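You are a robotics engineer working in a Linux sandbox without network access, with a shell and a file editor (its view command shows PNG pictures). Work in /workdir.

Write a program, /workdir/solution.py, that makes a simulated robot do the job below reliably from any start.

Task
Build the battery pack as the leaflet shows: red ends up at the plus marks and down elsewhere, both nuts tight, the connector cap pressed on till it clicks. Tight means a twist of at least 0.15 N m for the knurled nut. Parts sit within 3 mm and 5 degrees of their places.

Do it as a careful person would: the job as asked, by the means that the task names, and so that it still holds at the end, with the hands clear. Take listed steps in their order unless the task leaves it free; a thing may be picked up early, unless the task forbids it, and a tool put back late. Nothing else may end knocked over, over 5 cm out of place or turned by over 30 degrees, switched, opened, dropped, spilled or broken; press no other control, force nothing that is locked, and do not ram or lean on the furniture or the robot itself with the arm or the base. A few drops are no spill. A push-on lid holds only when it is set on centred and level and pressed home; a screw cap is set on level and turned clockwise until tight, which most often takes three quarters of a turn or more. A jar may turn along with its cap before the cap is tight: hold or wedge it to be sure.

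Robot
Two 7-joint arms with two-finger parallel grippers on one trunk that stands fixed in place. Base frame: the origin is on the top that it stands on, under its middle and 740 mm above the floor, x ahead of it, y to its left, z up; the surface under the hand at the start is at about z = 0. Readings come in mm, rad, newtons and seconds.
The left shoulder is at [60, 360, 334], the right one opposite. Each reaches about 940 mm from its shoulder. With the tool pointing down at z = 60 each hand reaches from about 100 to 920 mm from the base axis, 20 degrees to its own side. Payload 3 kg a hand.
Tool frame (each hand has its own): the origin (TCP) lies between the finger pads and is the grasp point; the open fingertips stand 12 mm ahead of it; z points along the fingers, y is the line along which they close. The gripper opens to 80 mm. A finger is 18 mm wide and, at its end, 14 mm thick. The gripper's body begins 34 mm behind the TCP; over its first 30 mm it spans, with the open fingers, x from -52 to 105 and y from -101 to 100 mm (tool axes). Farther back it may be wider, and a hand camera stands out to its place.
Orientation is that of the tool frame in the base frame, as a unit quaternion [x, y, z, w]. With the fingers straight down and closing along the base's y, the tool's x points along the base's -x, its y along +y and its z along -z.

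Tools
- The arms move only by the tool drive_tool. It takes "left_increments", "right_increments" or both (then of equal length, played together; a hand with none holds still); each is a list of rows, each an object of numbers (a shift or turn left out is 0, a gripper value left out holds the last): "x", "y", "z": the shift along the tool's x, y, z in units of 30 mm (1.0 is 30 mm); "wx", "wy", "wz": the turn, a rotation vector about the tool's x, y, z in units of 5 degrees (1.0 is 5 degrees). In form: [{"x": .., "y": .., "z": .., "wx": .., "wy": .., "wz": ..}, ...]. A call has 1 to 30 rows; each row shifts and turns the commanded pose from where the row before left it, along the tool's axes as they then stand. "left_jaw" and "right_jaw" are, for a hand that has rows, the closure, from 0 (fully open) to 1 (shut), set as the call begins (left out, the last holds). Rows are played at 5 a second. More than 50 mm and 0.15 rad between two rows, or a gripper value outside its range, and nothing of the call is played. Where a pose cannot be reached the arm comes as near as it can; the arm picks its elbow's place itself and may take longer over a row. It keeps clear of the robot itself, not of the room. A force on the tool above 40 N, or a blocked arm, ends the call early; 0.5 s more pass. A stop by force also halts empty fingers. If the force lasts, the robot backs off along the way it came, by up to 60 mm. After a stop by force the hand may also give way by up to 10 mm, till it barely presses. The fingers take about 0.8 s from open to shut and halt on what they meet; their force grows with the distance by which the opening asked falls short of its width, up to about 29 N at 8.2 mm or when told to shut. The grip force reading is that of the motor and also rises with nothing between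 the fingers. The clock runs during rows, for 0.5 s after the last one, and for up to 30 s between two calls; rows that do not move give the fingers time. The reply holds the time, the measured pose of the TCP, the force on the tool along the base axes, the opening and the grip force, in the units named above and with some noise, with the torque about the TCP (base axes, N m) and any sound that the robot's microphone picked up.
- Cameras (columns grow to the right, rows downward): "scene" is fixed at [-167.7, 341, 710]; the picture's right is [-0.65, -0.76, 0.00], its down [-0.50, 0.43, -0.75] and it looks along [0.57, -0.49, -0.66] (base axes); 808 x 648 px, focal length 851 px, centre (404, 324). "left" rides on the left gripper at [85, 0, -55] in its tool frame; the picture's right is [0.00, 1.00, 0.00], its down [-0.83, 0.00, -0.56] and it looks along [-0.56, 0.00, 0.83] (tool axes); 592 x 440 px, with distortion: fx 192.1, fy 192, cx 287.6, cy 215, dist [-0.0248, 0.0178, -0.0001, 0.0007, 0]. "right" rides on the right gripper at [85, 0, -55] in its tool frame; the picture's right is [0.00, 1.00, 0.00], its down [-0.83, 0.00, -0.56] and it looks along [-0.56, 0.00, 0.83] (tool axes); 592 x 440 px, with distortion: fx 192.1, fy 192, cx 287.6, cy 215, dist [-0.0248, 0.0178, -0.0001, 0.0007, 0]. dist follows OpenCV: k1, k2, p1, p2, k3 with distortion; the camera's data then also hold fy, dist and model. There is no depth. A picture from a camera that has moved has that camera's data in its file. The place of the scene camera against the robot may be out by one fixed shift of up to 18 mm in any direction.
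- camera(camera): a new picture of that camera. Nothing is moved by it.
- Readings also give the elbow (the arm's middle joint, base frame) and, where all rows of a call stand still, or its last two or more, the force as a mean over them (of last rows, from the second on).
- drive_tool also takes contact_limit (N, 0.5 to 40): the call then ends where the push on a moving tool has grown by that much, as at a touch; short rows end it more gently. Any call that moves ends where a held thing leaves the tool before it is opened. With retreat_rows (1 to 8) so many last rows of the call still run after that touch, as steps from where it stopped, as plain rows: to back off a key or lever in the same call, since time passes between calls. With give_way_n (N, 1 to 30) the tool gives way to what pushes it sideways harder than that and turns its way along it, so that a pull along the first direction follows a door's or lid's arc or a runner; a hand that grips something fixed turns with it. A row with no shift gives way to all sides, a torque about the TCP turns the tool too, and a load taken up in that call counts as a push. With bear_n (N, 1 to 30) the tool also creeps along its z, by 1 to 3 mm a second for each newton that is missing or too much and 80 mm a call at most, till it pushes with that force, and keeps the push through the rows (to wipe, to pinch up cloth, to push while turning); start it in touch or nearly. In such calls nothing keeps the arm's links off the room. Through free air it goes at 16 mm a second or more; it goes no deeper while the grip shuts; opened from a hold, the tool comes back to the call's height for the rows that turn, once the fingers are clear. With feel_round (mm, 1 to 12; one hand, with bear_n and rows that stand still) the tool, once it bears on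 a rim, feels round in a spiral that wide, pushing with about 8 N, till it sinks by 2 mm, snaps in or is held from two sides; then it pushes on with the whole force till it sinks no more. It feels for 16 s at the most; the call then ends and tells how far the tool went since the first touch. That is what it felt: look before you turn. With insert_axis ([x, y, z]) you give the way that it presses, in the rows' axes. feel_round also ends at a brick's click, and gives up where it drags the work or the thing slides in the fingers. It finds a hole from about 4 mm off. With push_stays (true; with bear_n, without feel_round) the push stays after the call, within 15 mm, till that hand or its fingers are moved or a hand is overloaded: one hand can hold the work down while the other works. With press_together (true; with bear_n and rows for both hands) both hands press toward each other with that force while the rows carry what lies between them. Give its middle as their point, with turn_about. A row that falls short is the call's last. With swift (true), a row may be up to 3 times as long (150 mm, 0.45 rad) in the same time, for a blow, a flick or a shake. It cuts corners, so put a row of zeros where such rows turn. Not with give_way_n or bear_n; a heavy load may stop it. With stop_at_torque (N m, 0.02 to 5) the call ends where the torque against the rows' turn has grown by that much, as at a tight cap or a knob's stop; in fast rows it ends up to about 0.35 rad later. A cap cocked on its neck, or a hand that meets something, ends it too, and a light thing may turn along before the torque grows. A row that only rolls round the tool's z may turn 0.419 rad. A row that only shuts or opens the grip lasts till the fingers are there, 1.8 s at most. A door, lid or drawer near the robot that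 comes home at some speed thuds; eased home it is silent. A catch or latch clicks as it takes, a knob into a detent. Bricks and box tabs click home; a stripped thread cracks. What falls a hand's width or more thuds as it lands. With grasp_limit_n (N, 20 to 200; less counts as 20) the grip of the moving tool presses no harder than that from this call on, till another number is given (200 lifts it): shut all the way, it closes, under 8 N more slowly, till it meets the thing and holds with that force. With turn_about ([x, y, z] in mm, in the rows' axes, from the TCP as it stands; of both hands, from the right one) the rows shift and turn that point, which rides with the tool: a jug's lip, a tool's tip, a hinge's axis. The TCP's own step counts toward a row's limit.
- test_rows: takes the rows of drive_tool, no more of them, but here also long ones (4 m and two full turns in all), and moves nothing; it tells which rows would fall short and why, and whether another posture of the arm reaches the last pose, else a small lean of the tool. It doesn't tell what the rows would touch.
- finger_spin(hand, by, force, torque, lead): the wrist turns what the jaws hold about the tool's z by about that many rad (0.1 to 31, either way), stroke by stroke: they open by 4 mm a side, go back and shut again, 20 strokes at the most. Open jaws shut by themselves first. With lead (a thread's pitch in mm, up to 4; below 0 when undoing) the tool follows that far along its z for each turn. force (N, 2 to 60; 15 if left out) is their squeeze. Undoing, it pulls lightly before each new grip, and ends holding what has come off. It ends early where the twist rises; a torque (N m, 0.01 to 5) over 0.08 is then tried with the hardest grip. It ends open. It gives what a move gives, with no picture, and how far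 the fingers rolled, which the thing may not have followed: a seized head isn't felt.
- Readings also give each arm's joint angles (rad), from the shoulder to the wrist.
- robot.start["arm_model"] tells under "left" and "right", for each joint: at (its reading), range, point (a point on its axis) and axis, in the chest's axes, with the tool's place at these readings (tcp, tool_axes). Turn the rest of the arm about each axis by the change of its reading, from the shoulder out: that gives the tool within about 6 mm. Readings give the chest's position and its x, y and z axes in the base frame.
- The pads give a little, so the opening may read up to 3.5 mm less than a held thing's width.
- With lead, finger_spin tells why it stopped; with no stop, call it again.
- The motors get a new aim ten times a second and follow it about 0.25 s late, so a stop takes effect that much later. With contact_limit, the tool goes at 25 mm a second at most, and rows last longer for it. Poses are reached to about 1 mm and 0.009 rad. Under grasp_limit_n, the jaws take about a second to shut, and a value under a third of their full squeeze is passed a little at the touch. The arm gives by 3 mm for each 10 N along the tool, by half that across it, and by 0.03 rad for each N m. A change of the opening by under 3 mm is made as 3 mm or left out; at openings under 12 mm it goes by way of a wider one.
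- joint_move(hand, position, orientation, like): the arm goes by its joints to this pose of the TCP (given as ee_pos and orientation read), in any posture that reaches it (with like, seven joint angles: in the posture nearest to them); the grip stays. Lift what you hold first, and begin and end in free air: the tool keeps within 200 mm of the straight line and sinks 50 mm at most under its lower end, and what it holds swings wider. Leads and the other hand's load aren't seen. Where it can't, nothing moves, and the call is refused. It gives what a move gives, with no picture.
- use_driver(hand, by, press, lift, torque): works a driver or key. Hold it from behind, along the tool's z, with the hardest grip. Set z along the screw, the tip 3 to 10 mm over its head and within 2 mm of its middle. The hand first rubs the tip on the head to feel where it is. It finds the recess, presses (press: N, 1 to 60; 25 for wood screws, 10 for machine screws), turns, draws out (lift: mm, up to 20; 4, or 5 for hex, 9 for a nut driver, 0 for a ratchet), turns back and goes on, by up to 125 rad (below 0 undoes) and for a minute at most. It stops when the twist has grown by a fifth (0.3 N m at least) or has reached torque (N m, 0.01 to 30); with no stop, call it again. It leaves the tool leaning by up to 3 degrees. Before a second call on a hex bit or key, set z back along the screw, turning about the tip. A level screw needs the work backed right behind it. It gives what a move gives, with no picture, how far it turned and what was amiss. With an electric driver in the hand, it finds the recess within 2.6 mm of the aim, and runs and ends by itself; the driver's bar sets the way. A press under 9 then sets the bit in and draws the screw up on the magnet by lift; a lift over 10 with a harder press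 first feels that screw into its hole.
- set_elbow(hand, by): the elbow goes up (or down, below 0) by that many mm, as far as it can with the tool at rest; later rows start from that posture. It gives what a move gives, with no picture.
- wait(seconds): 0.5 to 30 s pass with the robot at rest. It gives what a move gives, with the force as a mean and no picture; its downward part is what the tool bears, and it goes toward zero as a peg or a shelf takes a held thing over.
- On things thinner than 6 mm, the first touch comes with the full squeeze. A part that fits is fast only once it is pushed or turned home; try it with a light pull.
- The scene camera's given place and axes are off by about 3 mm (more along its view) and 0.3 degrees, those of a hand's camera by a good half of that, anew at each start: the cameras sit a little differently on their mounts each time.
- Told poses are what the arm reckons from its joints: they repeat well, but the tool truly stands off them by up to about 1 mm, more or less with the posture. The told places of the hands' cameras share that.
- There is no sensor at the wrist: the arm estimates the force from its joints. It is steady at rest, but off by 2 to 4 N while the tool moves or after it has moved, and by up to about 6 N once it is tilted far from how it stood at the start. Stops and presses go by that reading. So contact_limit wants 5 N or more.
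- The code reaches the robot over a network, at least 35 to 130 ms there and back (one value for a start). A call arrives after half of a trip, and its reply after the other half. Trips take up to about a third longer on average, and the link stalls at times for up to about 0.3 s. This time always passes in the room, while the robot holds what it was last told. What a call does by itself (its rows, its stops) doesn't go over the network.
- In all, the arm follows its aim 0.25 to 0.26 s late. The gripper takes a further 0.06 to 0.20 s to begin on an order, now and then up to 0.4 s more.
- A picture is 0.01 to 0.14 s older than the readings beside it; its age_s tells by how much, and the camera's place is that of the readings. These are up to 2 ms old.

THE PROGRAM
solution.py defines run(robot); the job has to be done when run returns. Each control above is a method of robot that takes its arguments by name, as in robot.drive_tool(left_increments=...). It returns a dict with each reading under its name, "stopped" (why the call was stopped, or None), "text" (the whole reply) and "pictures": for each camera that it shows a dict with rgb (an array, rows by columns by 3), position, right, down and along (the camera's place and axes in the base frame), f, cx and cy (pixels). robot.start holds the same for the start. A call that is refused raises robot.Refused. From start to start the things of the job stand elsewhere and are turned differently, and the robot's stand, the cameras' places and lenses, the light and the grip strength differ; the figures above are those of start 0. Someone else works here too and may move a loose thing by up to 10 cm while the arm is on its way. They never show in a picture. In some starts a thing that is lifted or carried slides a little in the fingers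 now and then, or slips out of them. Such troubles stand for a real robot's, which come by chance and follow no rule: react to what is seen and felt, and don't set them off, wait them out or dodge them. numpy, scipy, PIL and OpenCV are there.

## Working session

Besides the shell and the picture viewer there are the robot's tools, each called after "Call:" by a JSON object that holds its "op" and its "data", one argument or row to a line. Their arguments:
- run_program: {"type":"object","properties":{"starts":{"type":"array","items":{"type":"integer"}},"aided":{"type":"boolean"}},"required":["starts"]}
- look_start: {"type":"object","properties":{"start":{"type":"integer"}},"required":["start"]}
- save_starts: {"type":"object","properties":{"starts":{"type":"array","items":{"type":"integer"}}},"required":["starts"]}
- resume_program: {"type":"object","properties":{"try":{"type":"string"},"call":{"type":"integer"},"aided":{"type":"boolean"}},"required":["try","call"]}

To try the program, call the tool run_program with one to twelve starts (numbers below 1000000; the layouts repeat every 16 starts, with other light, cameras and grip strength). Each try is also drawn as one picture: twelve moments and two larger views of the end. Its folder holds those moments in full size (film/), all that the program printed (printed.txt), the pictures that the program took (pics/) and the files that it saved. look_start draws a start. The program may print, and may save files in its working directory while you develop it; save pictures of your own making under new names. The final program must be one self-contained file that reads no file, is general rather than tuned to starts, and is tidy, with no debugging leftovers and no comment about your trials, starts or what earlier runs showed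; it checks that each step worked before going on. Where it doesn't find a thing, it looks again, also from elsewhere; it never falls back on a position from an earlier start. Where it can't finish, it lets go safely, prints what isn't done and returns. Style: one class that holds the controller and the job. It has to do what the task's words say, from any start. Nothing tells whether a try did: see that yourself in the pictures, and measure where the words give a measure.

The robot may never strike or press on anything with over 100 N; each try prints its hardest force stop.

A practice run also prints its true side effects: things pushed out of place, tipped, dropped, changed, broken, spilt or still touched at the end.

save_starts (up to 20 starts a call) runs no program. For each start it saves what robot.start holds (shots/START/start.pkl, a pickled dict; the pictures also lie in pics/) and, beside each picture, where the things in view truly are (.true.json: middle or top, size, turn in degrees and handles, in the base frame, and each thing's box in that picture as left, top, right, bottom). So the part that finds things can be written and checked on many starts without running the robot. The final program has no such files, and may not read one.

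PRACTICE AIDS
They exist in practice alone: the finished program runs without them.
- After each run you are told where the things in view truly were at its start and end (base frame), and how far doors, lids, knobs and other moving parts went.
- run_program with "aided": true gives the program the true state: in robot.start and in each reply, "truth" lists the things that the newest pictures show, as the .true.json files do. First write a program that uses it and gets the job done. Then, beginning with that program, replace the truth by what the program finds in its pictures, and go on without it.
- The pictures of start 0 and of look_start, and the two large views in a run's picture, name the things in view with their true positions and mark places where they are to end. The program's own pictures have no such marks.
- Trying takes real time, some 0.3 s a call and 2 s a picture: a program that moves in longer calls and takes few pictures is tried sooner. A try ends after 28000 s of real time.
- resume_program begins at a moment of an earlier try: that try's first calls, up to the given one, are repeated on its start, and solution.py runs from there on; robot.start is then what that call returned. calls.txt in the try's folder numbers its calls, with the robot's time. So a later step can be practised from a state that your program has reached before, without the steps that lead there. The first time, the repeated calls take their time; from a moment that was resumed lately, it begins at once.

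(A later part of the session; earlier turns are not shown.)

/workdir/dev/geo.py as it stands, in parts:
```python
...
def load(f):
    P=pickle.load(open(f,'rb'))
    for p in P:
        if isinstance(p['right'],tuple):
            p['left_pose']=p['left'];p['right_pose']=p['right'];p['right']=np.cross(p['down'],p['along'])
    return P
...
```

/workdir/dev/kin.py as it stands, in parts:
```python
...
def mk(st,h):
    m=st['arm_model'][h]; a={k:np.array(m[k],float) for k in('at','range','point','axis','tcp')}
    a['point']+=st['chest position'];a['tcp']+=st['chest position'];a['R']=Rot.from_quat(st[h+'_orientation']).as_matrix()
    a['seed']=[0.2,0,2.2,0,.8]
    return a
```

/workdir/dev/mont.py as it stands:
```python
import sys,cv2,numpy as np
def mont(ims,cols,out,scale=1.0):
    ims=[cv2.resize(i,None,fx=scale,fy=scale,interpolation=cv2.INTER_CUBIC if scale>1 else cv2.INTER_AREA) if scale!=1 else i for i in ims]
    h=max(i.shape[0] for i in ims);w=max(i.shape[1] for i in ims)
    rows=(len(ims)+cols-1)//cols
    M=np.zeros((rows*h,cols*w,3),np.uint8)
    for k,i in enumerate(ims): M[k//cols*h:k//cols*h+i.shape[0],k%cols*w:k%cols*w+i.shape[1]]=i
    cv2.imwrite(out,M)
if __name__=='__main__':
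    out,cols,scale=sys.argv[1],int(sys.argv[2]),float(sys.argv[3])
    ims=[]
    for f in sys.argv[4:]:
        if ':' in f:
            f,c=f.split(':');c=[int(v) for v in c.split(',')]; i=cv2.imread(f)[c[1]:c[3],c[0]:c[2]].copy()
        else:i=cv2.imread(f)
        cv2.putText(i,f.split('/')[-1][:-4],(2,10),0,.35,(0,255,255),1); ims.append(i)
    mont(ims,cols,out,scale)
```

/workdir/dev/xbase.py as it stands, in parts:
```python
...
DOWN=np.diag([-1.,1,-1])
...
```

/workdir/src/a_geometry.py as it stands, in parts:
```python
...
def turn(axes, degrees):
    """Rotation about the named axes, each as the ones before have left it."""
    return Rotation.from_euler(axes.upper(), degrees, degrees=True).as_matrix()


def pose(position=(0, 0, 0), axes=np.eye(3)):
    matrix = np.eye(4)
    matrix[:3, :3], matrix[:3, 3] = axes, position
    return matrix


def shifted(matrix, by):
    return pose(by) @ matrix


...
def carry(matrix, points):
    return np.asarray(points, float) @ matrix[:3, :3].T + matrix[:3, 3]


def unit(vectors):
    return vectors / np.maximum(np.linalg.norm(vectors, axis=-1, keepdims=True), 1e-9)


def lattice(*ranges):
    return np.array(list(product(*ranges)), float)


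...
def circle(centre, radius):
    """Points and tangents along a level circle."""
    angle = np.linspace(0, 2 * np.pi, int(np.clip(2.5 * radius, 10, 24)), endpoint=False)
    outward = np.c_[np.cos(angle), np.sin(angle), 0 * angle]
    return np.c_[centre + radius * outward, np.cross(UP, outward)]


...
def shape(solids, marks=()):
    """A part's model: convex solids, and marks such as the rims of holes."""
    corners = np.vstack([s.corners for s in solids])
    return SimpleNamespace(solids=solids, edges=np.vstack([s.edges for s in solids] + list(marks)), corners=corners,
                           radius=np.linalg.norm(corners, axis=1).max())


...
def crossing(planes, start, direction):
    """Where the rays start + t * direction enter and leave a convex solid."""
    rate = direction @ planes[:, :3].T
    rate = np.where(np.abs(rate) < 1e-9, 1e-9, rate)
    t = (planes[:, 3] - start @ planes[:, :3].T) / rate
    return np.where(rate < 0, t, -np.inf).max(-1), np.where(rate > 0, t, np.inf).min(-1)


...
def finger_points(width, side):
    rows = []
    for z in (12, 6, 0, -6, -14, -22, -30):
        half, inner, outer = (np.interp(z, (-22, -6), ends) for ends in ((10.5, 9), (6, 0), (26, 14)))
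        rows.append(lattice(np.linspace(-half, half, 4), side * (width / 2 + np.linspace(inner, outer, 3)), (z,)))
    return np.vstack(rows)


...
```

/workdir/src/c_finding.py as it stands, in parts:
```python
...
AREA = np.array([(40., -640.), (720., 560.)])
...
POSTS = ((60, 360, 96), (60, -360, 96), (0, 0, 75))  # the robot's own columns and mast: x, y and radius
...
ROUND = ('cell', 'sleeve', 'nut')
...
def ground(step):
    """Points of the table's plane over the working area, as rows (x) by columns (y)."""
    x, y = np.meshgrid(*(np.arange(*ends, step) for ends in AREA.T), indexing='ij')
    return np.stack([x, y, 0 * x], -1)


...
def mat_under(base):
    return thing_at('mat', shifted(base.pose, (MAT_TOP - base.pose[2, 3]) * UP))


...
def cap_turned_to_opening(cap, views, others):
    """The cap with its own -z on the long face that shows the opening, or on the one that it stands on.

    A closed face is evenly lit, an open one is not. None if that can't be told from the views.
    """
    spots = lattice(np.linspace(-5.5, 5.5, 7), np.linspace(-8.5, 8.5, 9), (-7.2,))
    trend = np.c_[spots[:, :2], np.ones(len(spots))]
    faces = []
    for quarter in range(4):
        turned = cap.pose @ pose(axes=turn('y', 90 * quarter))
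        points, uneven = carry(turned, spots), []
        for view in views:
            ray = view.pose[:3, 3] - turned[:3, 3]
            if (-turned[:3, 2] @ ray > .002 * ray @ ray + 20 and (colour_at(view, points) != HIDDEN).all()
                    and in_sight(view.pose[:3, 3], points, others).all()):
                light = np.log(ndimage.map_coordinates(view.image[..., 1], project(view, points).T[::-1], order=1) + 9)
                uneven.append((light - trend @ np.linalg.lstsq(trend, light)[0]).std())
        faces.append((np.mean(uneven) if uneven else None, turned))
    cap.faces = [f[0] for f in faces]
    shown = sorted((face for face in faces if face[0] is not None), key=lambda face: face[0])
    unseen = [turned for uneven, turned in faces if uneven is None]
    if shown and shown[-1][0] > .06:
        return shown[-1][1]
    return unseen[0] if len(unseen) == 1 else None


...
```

```bash
cd /workdir; sed -i 's/shown\[-1\]\[0\] > .06/shown[-1][0] > .11/; /cap.faces = /d' src/c_finding.py
cat > src/d_planning.py <<'E'


# ---------------------------------------------------------------- the arms

def arm_model(start, hand):
    model = start['arm_model'][hand]
    chest = np.array(start['chest position'])
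    low, high = np.array(model['range']).T
    return SimpleNamespace(at=np.array(model['at']), low=low, high=high, axes=np.array(model['axis']),
                           points=model['point'] + chest, side=-np.sign(model['axis'][0][2]),
                           tool=pose(model['tcp'] + chest, np.array(model['tool_axes']).T))


def forward(arm, joints):
    """For rows of joint angles: the tool's poses, and a point on and the direction of each joint's axis."""
    frame = np.tile(np.eye(4), (len(joints), 1, 1))
    points, axes = [], []
    for angles, axis, point in zip((joints - arm.at).T, arm.axes, arm.points):
        points.append(frame[:, :3, :3] @ point + frame[:, :3, 3])
        axes.append(frame[:, :3, :3] @ axis)
        step = np.tile(np.eye(4), (len(joints), 1, 1))
        step[:, :3, :3] = Rotation.from_rotvec(angles[:, None] * unit(axis)).as_matrix()
        step[:, :3, 3] = point - step[:, :3, :3] @ point
        frame = frame @ step
    return frame @ arm.tool, np.stack(points, 1), np.stack(axes, 1)


def heading(tools):
    """How far the tool is turned about the vertical from DOWN, its lean aside."""
    return np.arctan2(-tools[..., 1, 0] - tools[..., 0, 1], tools[..., 1, 1] - tools[..., 0, 0])


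def bearing(arm, tools):
    """The direction of the wrist as seen from the shoulder."""
    wrist = tools[..., :3, 3] - 200 * tools[..., :3, 2] - arm.points[0]
    return np.arctan2(wrist[..., 1], wrist[..., 0])


def wrapped(angle, middle=0):
    return (angle - middle + np.pi) % (2 * np.pi) + middle - np.pi


def inverse(arm, tools):
    """Joint angles for each pose with the elbow up, whether they reach it, and where the wrist then is."""
    joints = np.tile([0, .2, 0, 2.2, 0, .8, 0], (len(tools), 1))
    joints[:, 0] = -arm.side * bearing(arm, tools)
    joints[:, 6] = wrapped(arm.side * (heading(tools) - bearing(arm, tools)), (arm.low[6] + arm.high[6]) / 2)
    low, high = arm.low + .08, arm.high - .08
    ease = np.tile([1, 1, .4, 1, 1, 1, 1], (len(tools), 1))
    for _ in range(18):
        reached, points, axes = forward(arm, joints)
        error = np.c_[(tools - reached)[:, :3, 3] / 300,
                      Rotation.from_matrix(tools[:, :3, :3] @ reached[:, :3, :3].mT).as_rotvec()]
        rates = np.concatenate([np.cross(axes, reached[:, None, :3, 3] - points) / 300, axes], 2)
        weights = ease * np.where((joints <= low) | (joints >= high), .1, 1)
        rates *= weights[..., None]
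        step = weights * (rates @ np.linalg.solve(rates.mT @ rates + 5e-4 * np.eye(6), error[..., None]))[..., 0]
        joints = np.clip(joints + step / np.maximum(1, 2 * np.abs(step).max(1, keepdims=True)), low, high)
    return joints, np.linalg.norm(error, axis=1) < .003, points[:, 4]


# ---------------------------------------------------------------- room for the hand

MARGINS = (1, 3, 6, 11)
CRAMPED = np.array([np.inf, 4, 1.5, .5, 0])  # the cost of a pose by how many of the margins it keeps
WRIST_POINTS = np.array([(58, 0, -25), (-58, 0, -25), (0, 58, -25), (0, -58, -25), (0, 0, -65)])


def grid_index(points):
    index = np.clip(points[..., :2] - AREA[0] + .5, 0, AREA[1] - AREA[0] - 1).astype(int)
    return index[..., 0], index[..., 1]


def relief(mat, things, clutter):
    """Maps of the height of the floor and of what stands on it, the latter also grown by each of the margins."""
    spots = ground(1)
    heights = np.zeros(spots.shape[:2], np.float32)
    np.maximum.at(heights, grid_index(clutter), clutter[:, 2] + np.where(clutter[:, 2] > 80, 60, 1))
    heights = cv2.dilate(heights, np.ones((3, 3)))
    floor = np.zeros_like(heights)
    for thing in (mat, *things):
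        back = np.linalg.inv(thing.pose)
        for solid in SHAPES[thing.kind].solids:
            window = tuple(slice(i.min(), i.max() + 1) for i in grid_index(carry(thing.pose, solid.corners)))
            enter, leave = crossing(solid.planes, carry(back, spots[window] + 999 * UP), -back[:3, 2])
            layer = floor if thing is mat else heights
            layer[window] = np.maximum(layer[window], (999 - enter) * (enter < leave))
    for x, y, radius in POSTS:
        cv2.circle(heights, (int(y - AREA[0, 1]), int(x - AREA[0, 0])), radius, 999, -1)
    grown = [cv2.dilate(heights, cv2.getStructuringElement(cv2.MORPH_ELLIPSE, (2 * m + 1,) * 2)) for m in MARGINS]
    floor = cv2.dilate(floor, np.ones((3, 3))) + .7
    return SimpleNamespace(floor=floor, heights=heights, grown=[
        np.maximum(floor, (layer + .6 * (margin - 1)) * (layer > 0)) for layer, margin in zip(grown, MARGINS)])


def room(terrain, points):
    """For each set of points, how many of the margins it keeps."""
    index = grid_index(points)
    return sum((points[..., 2] > layer[index]).all(-1) for layer in terrain.grown)


def hand_points(tools, width, load=np.zeros((0, 3))):
    """Points on the hand and its load at each pose; those of the hand's body are set a little low, for safety."""
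    points = np.vstack([HAND_POINTS, finger_points(width, -1), finger_points(width, 1), load])
    points = points @ tools[:, :3, :3].mT + tools[:, None, :3, 3]
    points[:, :len(HAND_POINTS), 2] -= 2.5
    return points


def effort(arm, terrain, tools, width):
    """How cramped the hand and how strained the arm would be at each pose; infinite where it can't be."""
    cost = CRAMPED[room(terrain, hand_points(tools, width))]
    free = np.isfinite(cost)
    if free.any():
        joints, reached, wrist = inverse(arm, tools[free])
        to_limit = np.minimum(joints - arm.low, arm.high - joints)
        strain = 6 * np.maximum(0, .4 - to_limit).sum(1) + .5 * np.abs(joints[:, 2])
        cost[free] += np.where(reached, strain + CRAMPED[room(terrain, wrist[:, None] + WRIST_POINTS)], np.inf)
    return cost


def cheapest(costs, count=None):
    order = np.argsort(costs)[:count]
    return order[np.isfinite(costs[order])]


# ---------------------------------------------------------------- paths

def between(start, end, turning, count):
    """Poses from after the start to the end, turning about the vertical by the given angle on the way."""
    ends = Rotation.from_matrix([start[:3, :3], turn('z', -np.degrees(turning)) @ end[:3, :3]])
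    lean = (ends[0].inv() * ends[1]).as_rotvec()
    return [pose(start[:3, 3] + share * (end - start)[:3, 3],
                 turn('z', share * np.degrees(turning)) @ (ends[0] * Rotation.from_rotvec(share * lean)).as_matrix())
            for share in np.arange(1, count + 1) / count]


def subdivided(path, shift, angle):
    """The path with more poses put in, so that no step shifts or turns by more than is given."""
    poses = [path[0]]
    for start, end in zip(path, path[1:]):
        turned = Rotation.from_matrix(start[:3, :3].T @ end[:3, :3]).magnitude()
        count = int(max(np.linalg.norm((end - start)[:3, 3]) / shift, turned / angle) + .999)
        poses += between(start, end, 0, count)
    return poses


def rows_along(path):
    """The increments of drive_tool that lead from the path's first pose through the others."""
    rows = []
    for start, end in zip(path, path[1:]):
        step = np.linalg.inv(start) @ end
        values = np.r_[step[:3, 3] / 30, Rotation.from_matrix(step[:3, :3]).as_rotvec(degrees=True) / 5]
        rows.append(dict(zip(('x', 'y', 'z', 'wx', 'wy', 'wz'), values.tolist())))
    return rows


def routes(arm, terrain, start, roll, end, width, load, hub):
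    """Paths that rise, cross over everything and sink to the end: straight, then by way of the hub.

    The wrist's roll at the start tells which way round the hand has to turn.
    """
    end_roll = inverse(arm, end[None])[0][0, 6]
    turning = wrapped(heading(end) - heading(start),
                      arm.side * (end_roll - roll) + bearing(arm, end) - bearing(arm, start))
    midway = pose(hub, turn('z', np.degrees(heading(start) + turning / 2)) @ DOWN)
    for stops, turns in (([start, end], [1]), ([start, midway, end], [.5, .5]),
                         ([start, pose(hub, start[:3, :3]), pose(hub, end[:3, :3]), end], [0, 1, 0])):
        for clear in (122, 160):
            def raised(tool):
                return shifted(tool, UP * max(0, clear - hand_points(tool[None], width, load)[0, :, 2].min()))
            path = [raised(start)]
            for first, second, share in zip(stops, stops[1:], turns):
                count = 1 + int(abs(share * turning))
                path += map(raised, between(raised(first), raised(second), share * turning, count))
            if room(terrain, hand_points(np.array(subdivided(path, 20, .15)), width, load)).min() >= 2:
                yield [*path, end]
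                break


def viewpoints(point, distances, tilts):
    """Poses of the tool that point at a point from all round, and the yaw and the distance of each."""
    table = lattice(range(-180, 180, 15), tilts, distances)
    axes = turn('zy', table[:, :2]) @ DOWN
    return (np.array([pose(point - distance * a[:, 2], a) for a, distance in zip(axes, table[:, 2])]),
            table[:, 0], table[:, 2])


# ---------------------------------------------------------------- grips

# Width between the jaws; where on the part's axis the TCP goes, with the tool along that axis and aslant;
# the tilts at which the part can be fitted; how far it sinks after meeting the pack; how far it may drop at last.
HOLDS = {kind: SimpleNamespace(width=width, along=along, aslant=aslant, tilts=tilts, travel=travel, drop=drop)
         for kind, width, along, aslant, tilts, travel, drop in (
             ('cell', 18, 34.5, 27, (0,), 21, 11), ('sleeve', 13, 16.5, 13, (0,), 63, 0),
             ('collar', 52, 3.5, 3.5, (0,), 34, 0), ('bridge', 13, 11.5, 11.5, (0, -15, 15), 5, 0),
             ('cover', 52, 3, 3, (0,), 14, 0), ('nut', 20, 7, 0, (0,), 8, 4.5),
             ('cap', 21, 7.5, 0, (30, 35, 40, 45), 7, 0))}
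SPINS = {'bridge': range(0, 360, 90), 'collar': (0, 180), 'cover': (0, 180), 'cap': (0, 180)}
GAPE, RELEASE = 12, 7  # how much wider than a part the jaws open to take it and to let it go
FINGERTIPS = lattice((-9, 9), (0,), (12,))


def spins_of(kind):
    return SPINS.get(kind, range(0, 360, 15))


def upper_end(part, goal):
    """The frame, within the part, whose z is to end up pointing up; a lying round part's y is level in it."""
    frames = []
    for flip in (0, 180) if part.kind == 'sleeve' else (180 * (goal[2, 2] < 0),):
        frame = pose(axes=turn('x', flip))
        up = (part.pose @ frame)[2, :3]
        if part.kind in ROUND:
            frame = frame @ pose(axes=turn('z', np.degrees(np.arctan2(up[1], up[0]))))
        frames.append(frame)
    return frames


def lifted(local, up, bottom):
    """The tool's pose in a part's frame, moved along up until the fingertips are clear of the level bottom."""
    return shifted(local, up * max(0, bottom + 1.3 - (carry(local, FINGERTIPS) @ up).min()))


def grips(part, goal, purpose):
    """Ways to take a part, to 'fit' it, to 'turn' it toward its goal's stance or to 'shift' it as it stands.

    Each has the tool's pose, the part's pose in the tool, the part's own axis that is up when it is put down,
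    the width between the jaws and a cost.
    """
    kind, hold = part.kind, HOLDS[part.kind]
    spins = range(0, 360, 90) if kind == 'cap' and purpose != 'fit' else spins_of(kind)
    tilts = hold.tilts if purpose == 'fit' else range(-180, 180, 5 if purpose == 'turn' else 15)
    skews = (0, -12, 12, -24, 24) if kind == 'bridge' and purpose != 'fit' else (0,)
    found = []
    for frame in upper_end(part, goal):
        placed = part.pose @ frame
        corners = carry(np.linalg.inv(frame), SHAPES[kind].corners)
        up_now = placed[2, :3]
        stance = np.eye(3)[np.abs(up_now).argmax()] * np.sign(up_now[np.abs(up_now).argmax()])
        for spin, tilt, skew in product(spins, tilts, skews):
            axes = turn('zy', (spin, tilt)) @ DOWN
            up = stance if purpose == 'shift' else UP
            if purpose == 'turn' and up_now[2] < -.5:
                up = np.cross(axes[:, 1], UP) * np.sign(-tilt)
            if (-axes[:, 2] @ up_now < .45 or -axes[:, 2] @ up < .45 or abs(axes[:, 1] @ up) > .01
                    or abs(axes[:, 1] @ up_now) > (.5 if kind == 'bridge' else .2)):
                continue
            height = hold.along if tilt == 0 else hold.aslant * (1 if up[2] else np.sign(up_now[2].round()))
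            local = pose(height * UP, axes)
            if kind == 'bridge':
                local = lifted(local, UP, SHAPES[kind].solids[0].high)
            elif kind == 'cover' and placed[2, 3] > MAT_TOP + 7:
                pass  # it is held clear of the floor
            else:
                for direction in (up_now, up):
                    local = lifted(local, direction, (corners @ direction).min())
            slants = np.degrees(np.arccos(np.clip(-axes[:, 2] @ np.c_[up_now, up], -1, 1)))
            found.append(SimpleNamespace(
                tool=placed @ pose(axes=turn('z', skew)) @ local, held=np.linalg.inv(frame @ local),
                up=frame[:3, :3] @ up, width=14 if kind == 'cap' and spin % 180 else hold.width,
                gape=GAPE + abs(skew) / 6,
                cost=(slants ** 2).sum() / 1500 + abs(skew) / 8 + 5 * abs(axes[:, 1] @ up_now)))
    return found


def ranked_grips(arm, terrain, options):
    """The grips that the arm can take, the best first."""
    costs = np.array([grip.cost for grip in options])
    openings = np.array([grip.width + grip.gape for grip in options])
    for opening in set(openings):
        tools = np.array([grip.tool for grip in options])[openings == opening]
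        costs[openings == opening] += effort(arm, terrain, tools, opening)
    return [(costs[index], options[index]) for index in cheapest(costs)]


def seats(kind, goal):
    """The poses that count as the goal."""
    flips = (0, 180) if kind == 'sleeve' else (0,)
    return np.array([goal @ pose(axes=turn('zx', (spin, flip))) for spin in spins_of(kind) for flip in flips])


def ranked_targets(arm, terrain, grip, places, costs=0):
    """The places at which the arm can let go of a part that it holds by the grip, the best first."""
    tools = places @ np.linalg.inv(grip.held)
    turning = np.abs(wrapped(heading(tools) - heading(grip.tool)))
    costs = costs + turning / 3 + effort(arm, terrain, tools, grip.width + RELEASE)
    return [(costs[index], places[index]) for index in cheapest(costs)]


def free_spots(terrain, radius, near, count):
    """Level spots with room for a part and a hand, on the mat or beside it, and a cost for each."""
    def distance_from(mask):
        return cv2.distanceTransform((~mask).astype(np.uint8), cv2.DIST_L2, 3)[::20, ::20].ravel()
    on_mat = terrain.floor > MAT_TOP
    to_edge = distance_from(on_mat), distance_from(~on_mat)
    to_low, to_tall = distance_from(terrain.heights > 0), distance_from(terrain.heights > 48)
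    spots = ground(20).reshape(-1, 3) + MAT_TOP * UP * on_mat[::20, ::20].reshape(-1, 1)
    moved = np.linalg.norm((spots - near)[:, :2], axis=1)
    costs = (np.maximum(0, 115 - to_tall) / 20 + np.maximum(0, radius + 45 - to_low) / 10 + moved / 200
             + to_edge[0] / 30)
    costs[(to_low < radius + 15) | (moved < 25) | (to_edge[0] > 100)
          | ((to_edge[0] < radius + 30) & (to_edge[1] < radius + 8))] = np.inf
    best = cheapest(costs, count)
    return spots[best], costs[best]
E
cat > dev/t7.py <<'E'
from lib import *
import json
st=pickle.load(open('/workdir/shots/0/start.pkl','rb'));A={h:arm_model(st,h) for h in('left','right')}
for h in A: print(forward(A[h],np.array([st[h+'_joint angles'],[.7,-.3,0,2.25,0,1.2,-.7],[.7,-.25,0,2.25,0,.9,-.7],[.2,-.6,-1.3,2.2,-.6,1.1,0]]))[0][:,:3].round(2).reshape(4,-1))
for y,t in((30,0),(-150,40),(170,-30)): print(np.degrees(heading(pose(axes=turn('zy',(y,t))@DOWN))))
base,lf,parts,cl=pickle.load(open('world0.pkl','rb'));mat=mat_under(base)
t0=time.time();tr=relief(mat,[base,lf]+parts,cl);print(time.time()-t0)
for p in parts:
    t0=time.time();tr=relief(mat,[base,lf]+[q for q in parts if q is not p],cl);out=[]
    goal=pose(axes=turn('x',180)) if p.kind=='cell' and p.pose[2,2]<-.5 else pose()
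    for purpose in('fit','turn','shift'):
        G=grips(p,goal,purpose);out.append((len(G),[len(ranked_grips(A[h],tr,G)) for h in A]))
    print(p.kind,p.pose[:3,3].round(),out,round(time.time()-t0,2))
E
cd dev; python t7.py
```

```text
[[ -1.     0.    -0.   511.72   0.     1.     0.   168.37   0.     0.    -1.   309.2 ]
 [ -0.17   0.99  -0.01 411.01   0.99   0.17   0.01  64.57   0.01  -0.01  -1.   386.95]
 [ -0.15   0.97   0.18 457.87   0.97   0.18  -0.15  25.11  -0.18   0.15  -0.97 395.79]
 [ -0.69  -0.72   0.08 231.72  -0.71   0.7    0.06 849.67  -0.1   -0.02  -0.99 332.72]]
[[  -1.     -0.     -0.    573.51   -0.      1.     -0.   -252.31    0.     -0.     -1.    291.99]
 [  -0.17   -0.99   -0.01  410.98   -0.99    0.17   -0.01  -64.16    0.01    0.01   -1.    386.99]
 [  -0.15   -0.97    0.18  457.86   -0.97    0.18    0.15  -24.68   -0.18   -0.15   -0.97  395.84]
 [  -0.69    0.72    0.08  231.68    0.71    0.7    -0.06 -849.26   -0.1     0.02   -0.99  332.72]]
29.999999999999996
-150.0
170.0
0.10488581657409668
cell [447. -18.  46.] [(24, [24, 24]), (600, [294, 302]), (216, [98, 102])] 0.27
cell [314.  72.  46.] [(24, [24, 24]), (600, [416, 435]), (216, [145, 151])] 0.3
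cell [200.   8.  32.] [(24, [24, 24]), (600, [379, 398]), (216, [134, 138])] 0.29
cell [424.  85.  46.] [(24, [24, 24]), (600, [376, 380]), (216, [126, 127])] 0.28
cell [362.  85.  46.] [(24, [24, 24]), (600, [410, 434]), (216, [136, 147])] 0.29
cell [363. 177.  46.] [(24, [24, 24]), (600, [446, 495]), (216, [152, 166])] 0.31
cell [424. 131.  46.] [(24, [24, 24]), (600, [424, 440]), (216, [142, 146])] 0.29
cell [514. 140.   9.] [(0, [0, 0]), (14, [0, 0]), (18, [0, 0])] 0.09
bridge [248. -74.  21.] [(12, [11, 9]), (500, [245, 208]), (180, [81, 72])] 0.27
bridge [ 198. -370.    7.] [(12, [0, 0]), (500, [2, 0]), (180, [0, 0])] 0.18
sleeve [ 275. -211.   29.] [(24, [22, 0]), (600, [384, 221]), (432, [241, 160])] 0.36
sleeve [368. 229.  14.] [(24, [10, 10]), (600, [132, 130]), (432, [58, 57])] 0.3
cap [ 176. -173.    7.] [(8, [2, 4]), (100, [30, 20]), (36, [12, 6])] 0.14
collar [ 415. -304.   24.] [(2, [0, 0]), (50, [0, 0]), (18, [0, 0])] 0.08
cover [ 344. -272.   25.] [(2, [0, 0]), (50, [0, 0]), (18, [0, 0])] 0.08
nut [256.  -5.  21.] [(24, [8, 8]), (600, [120, 117]), (216, [44, 42])] 0.23
nut [195.  85.  10.] [(0, [0, 0]), (14, [0, 0]), (18, [0, 0])] 0.09
```

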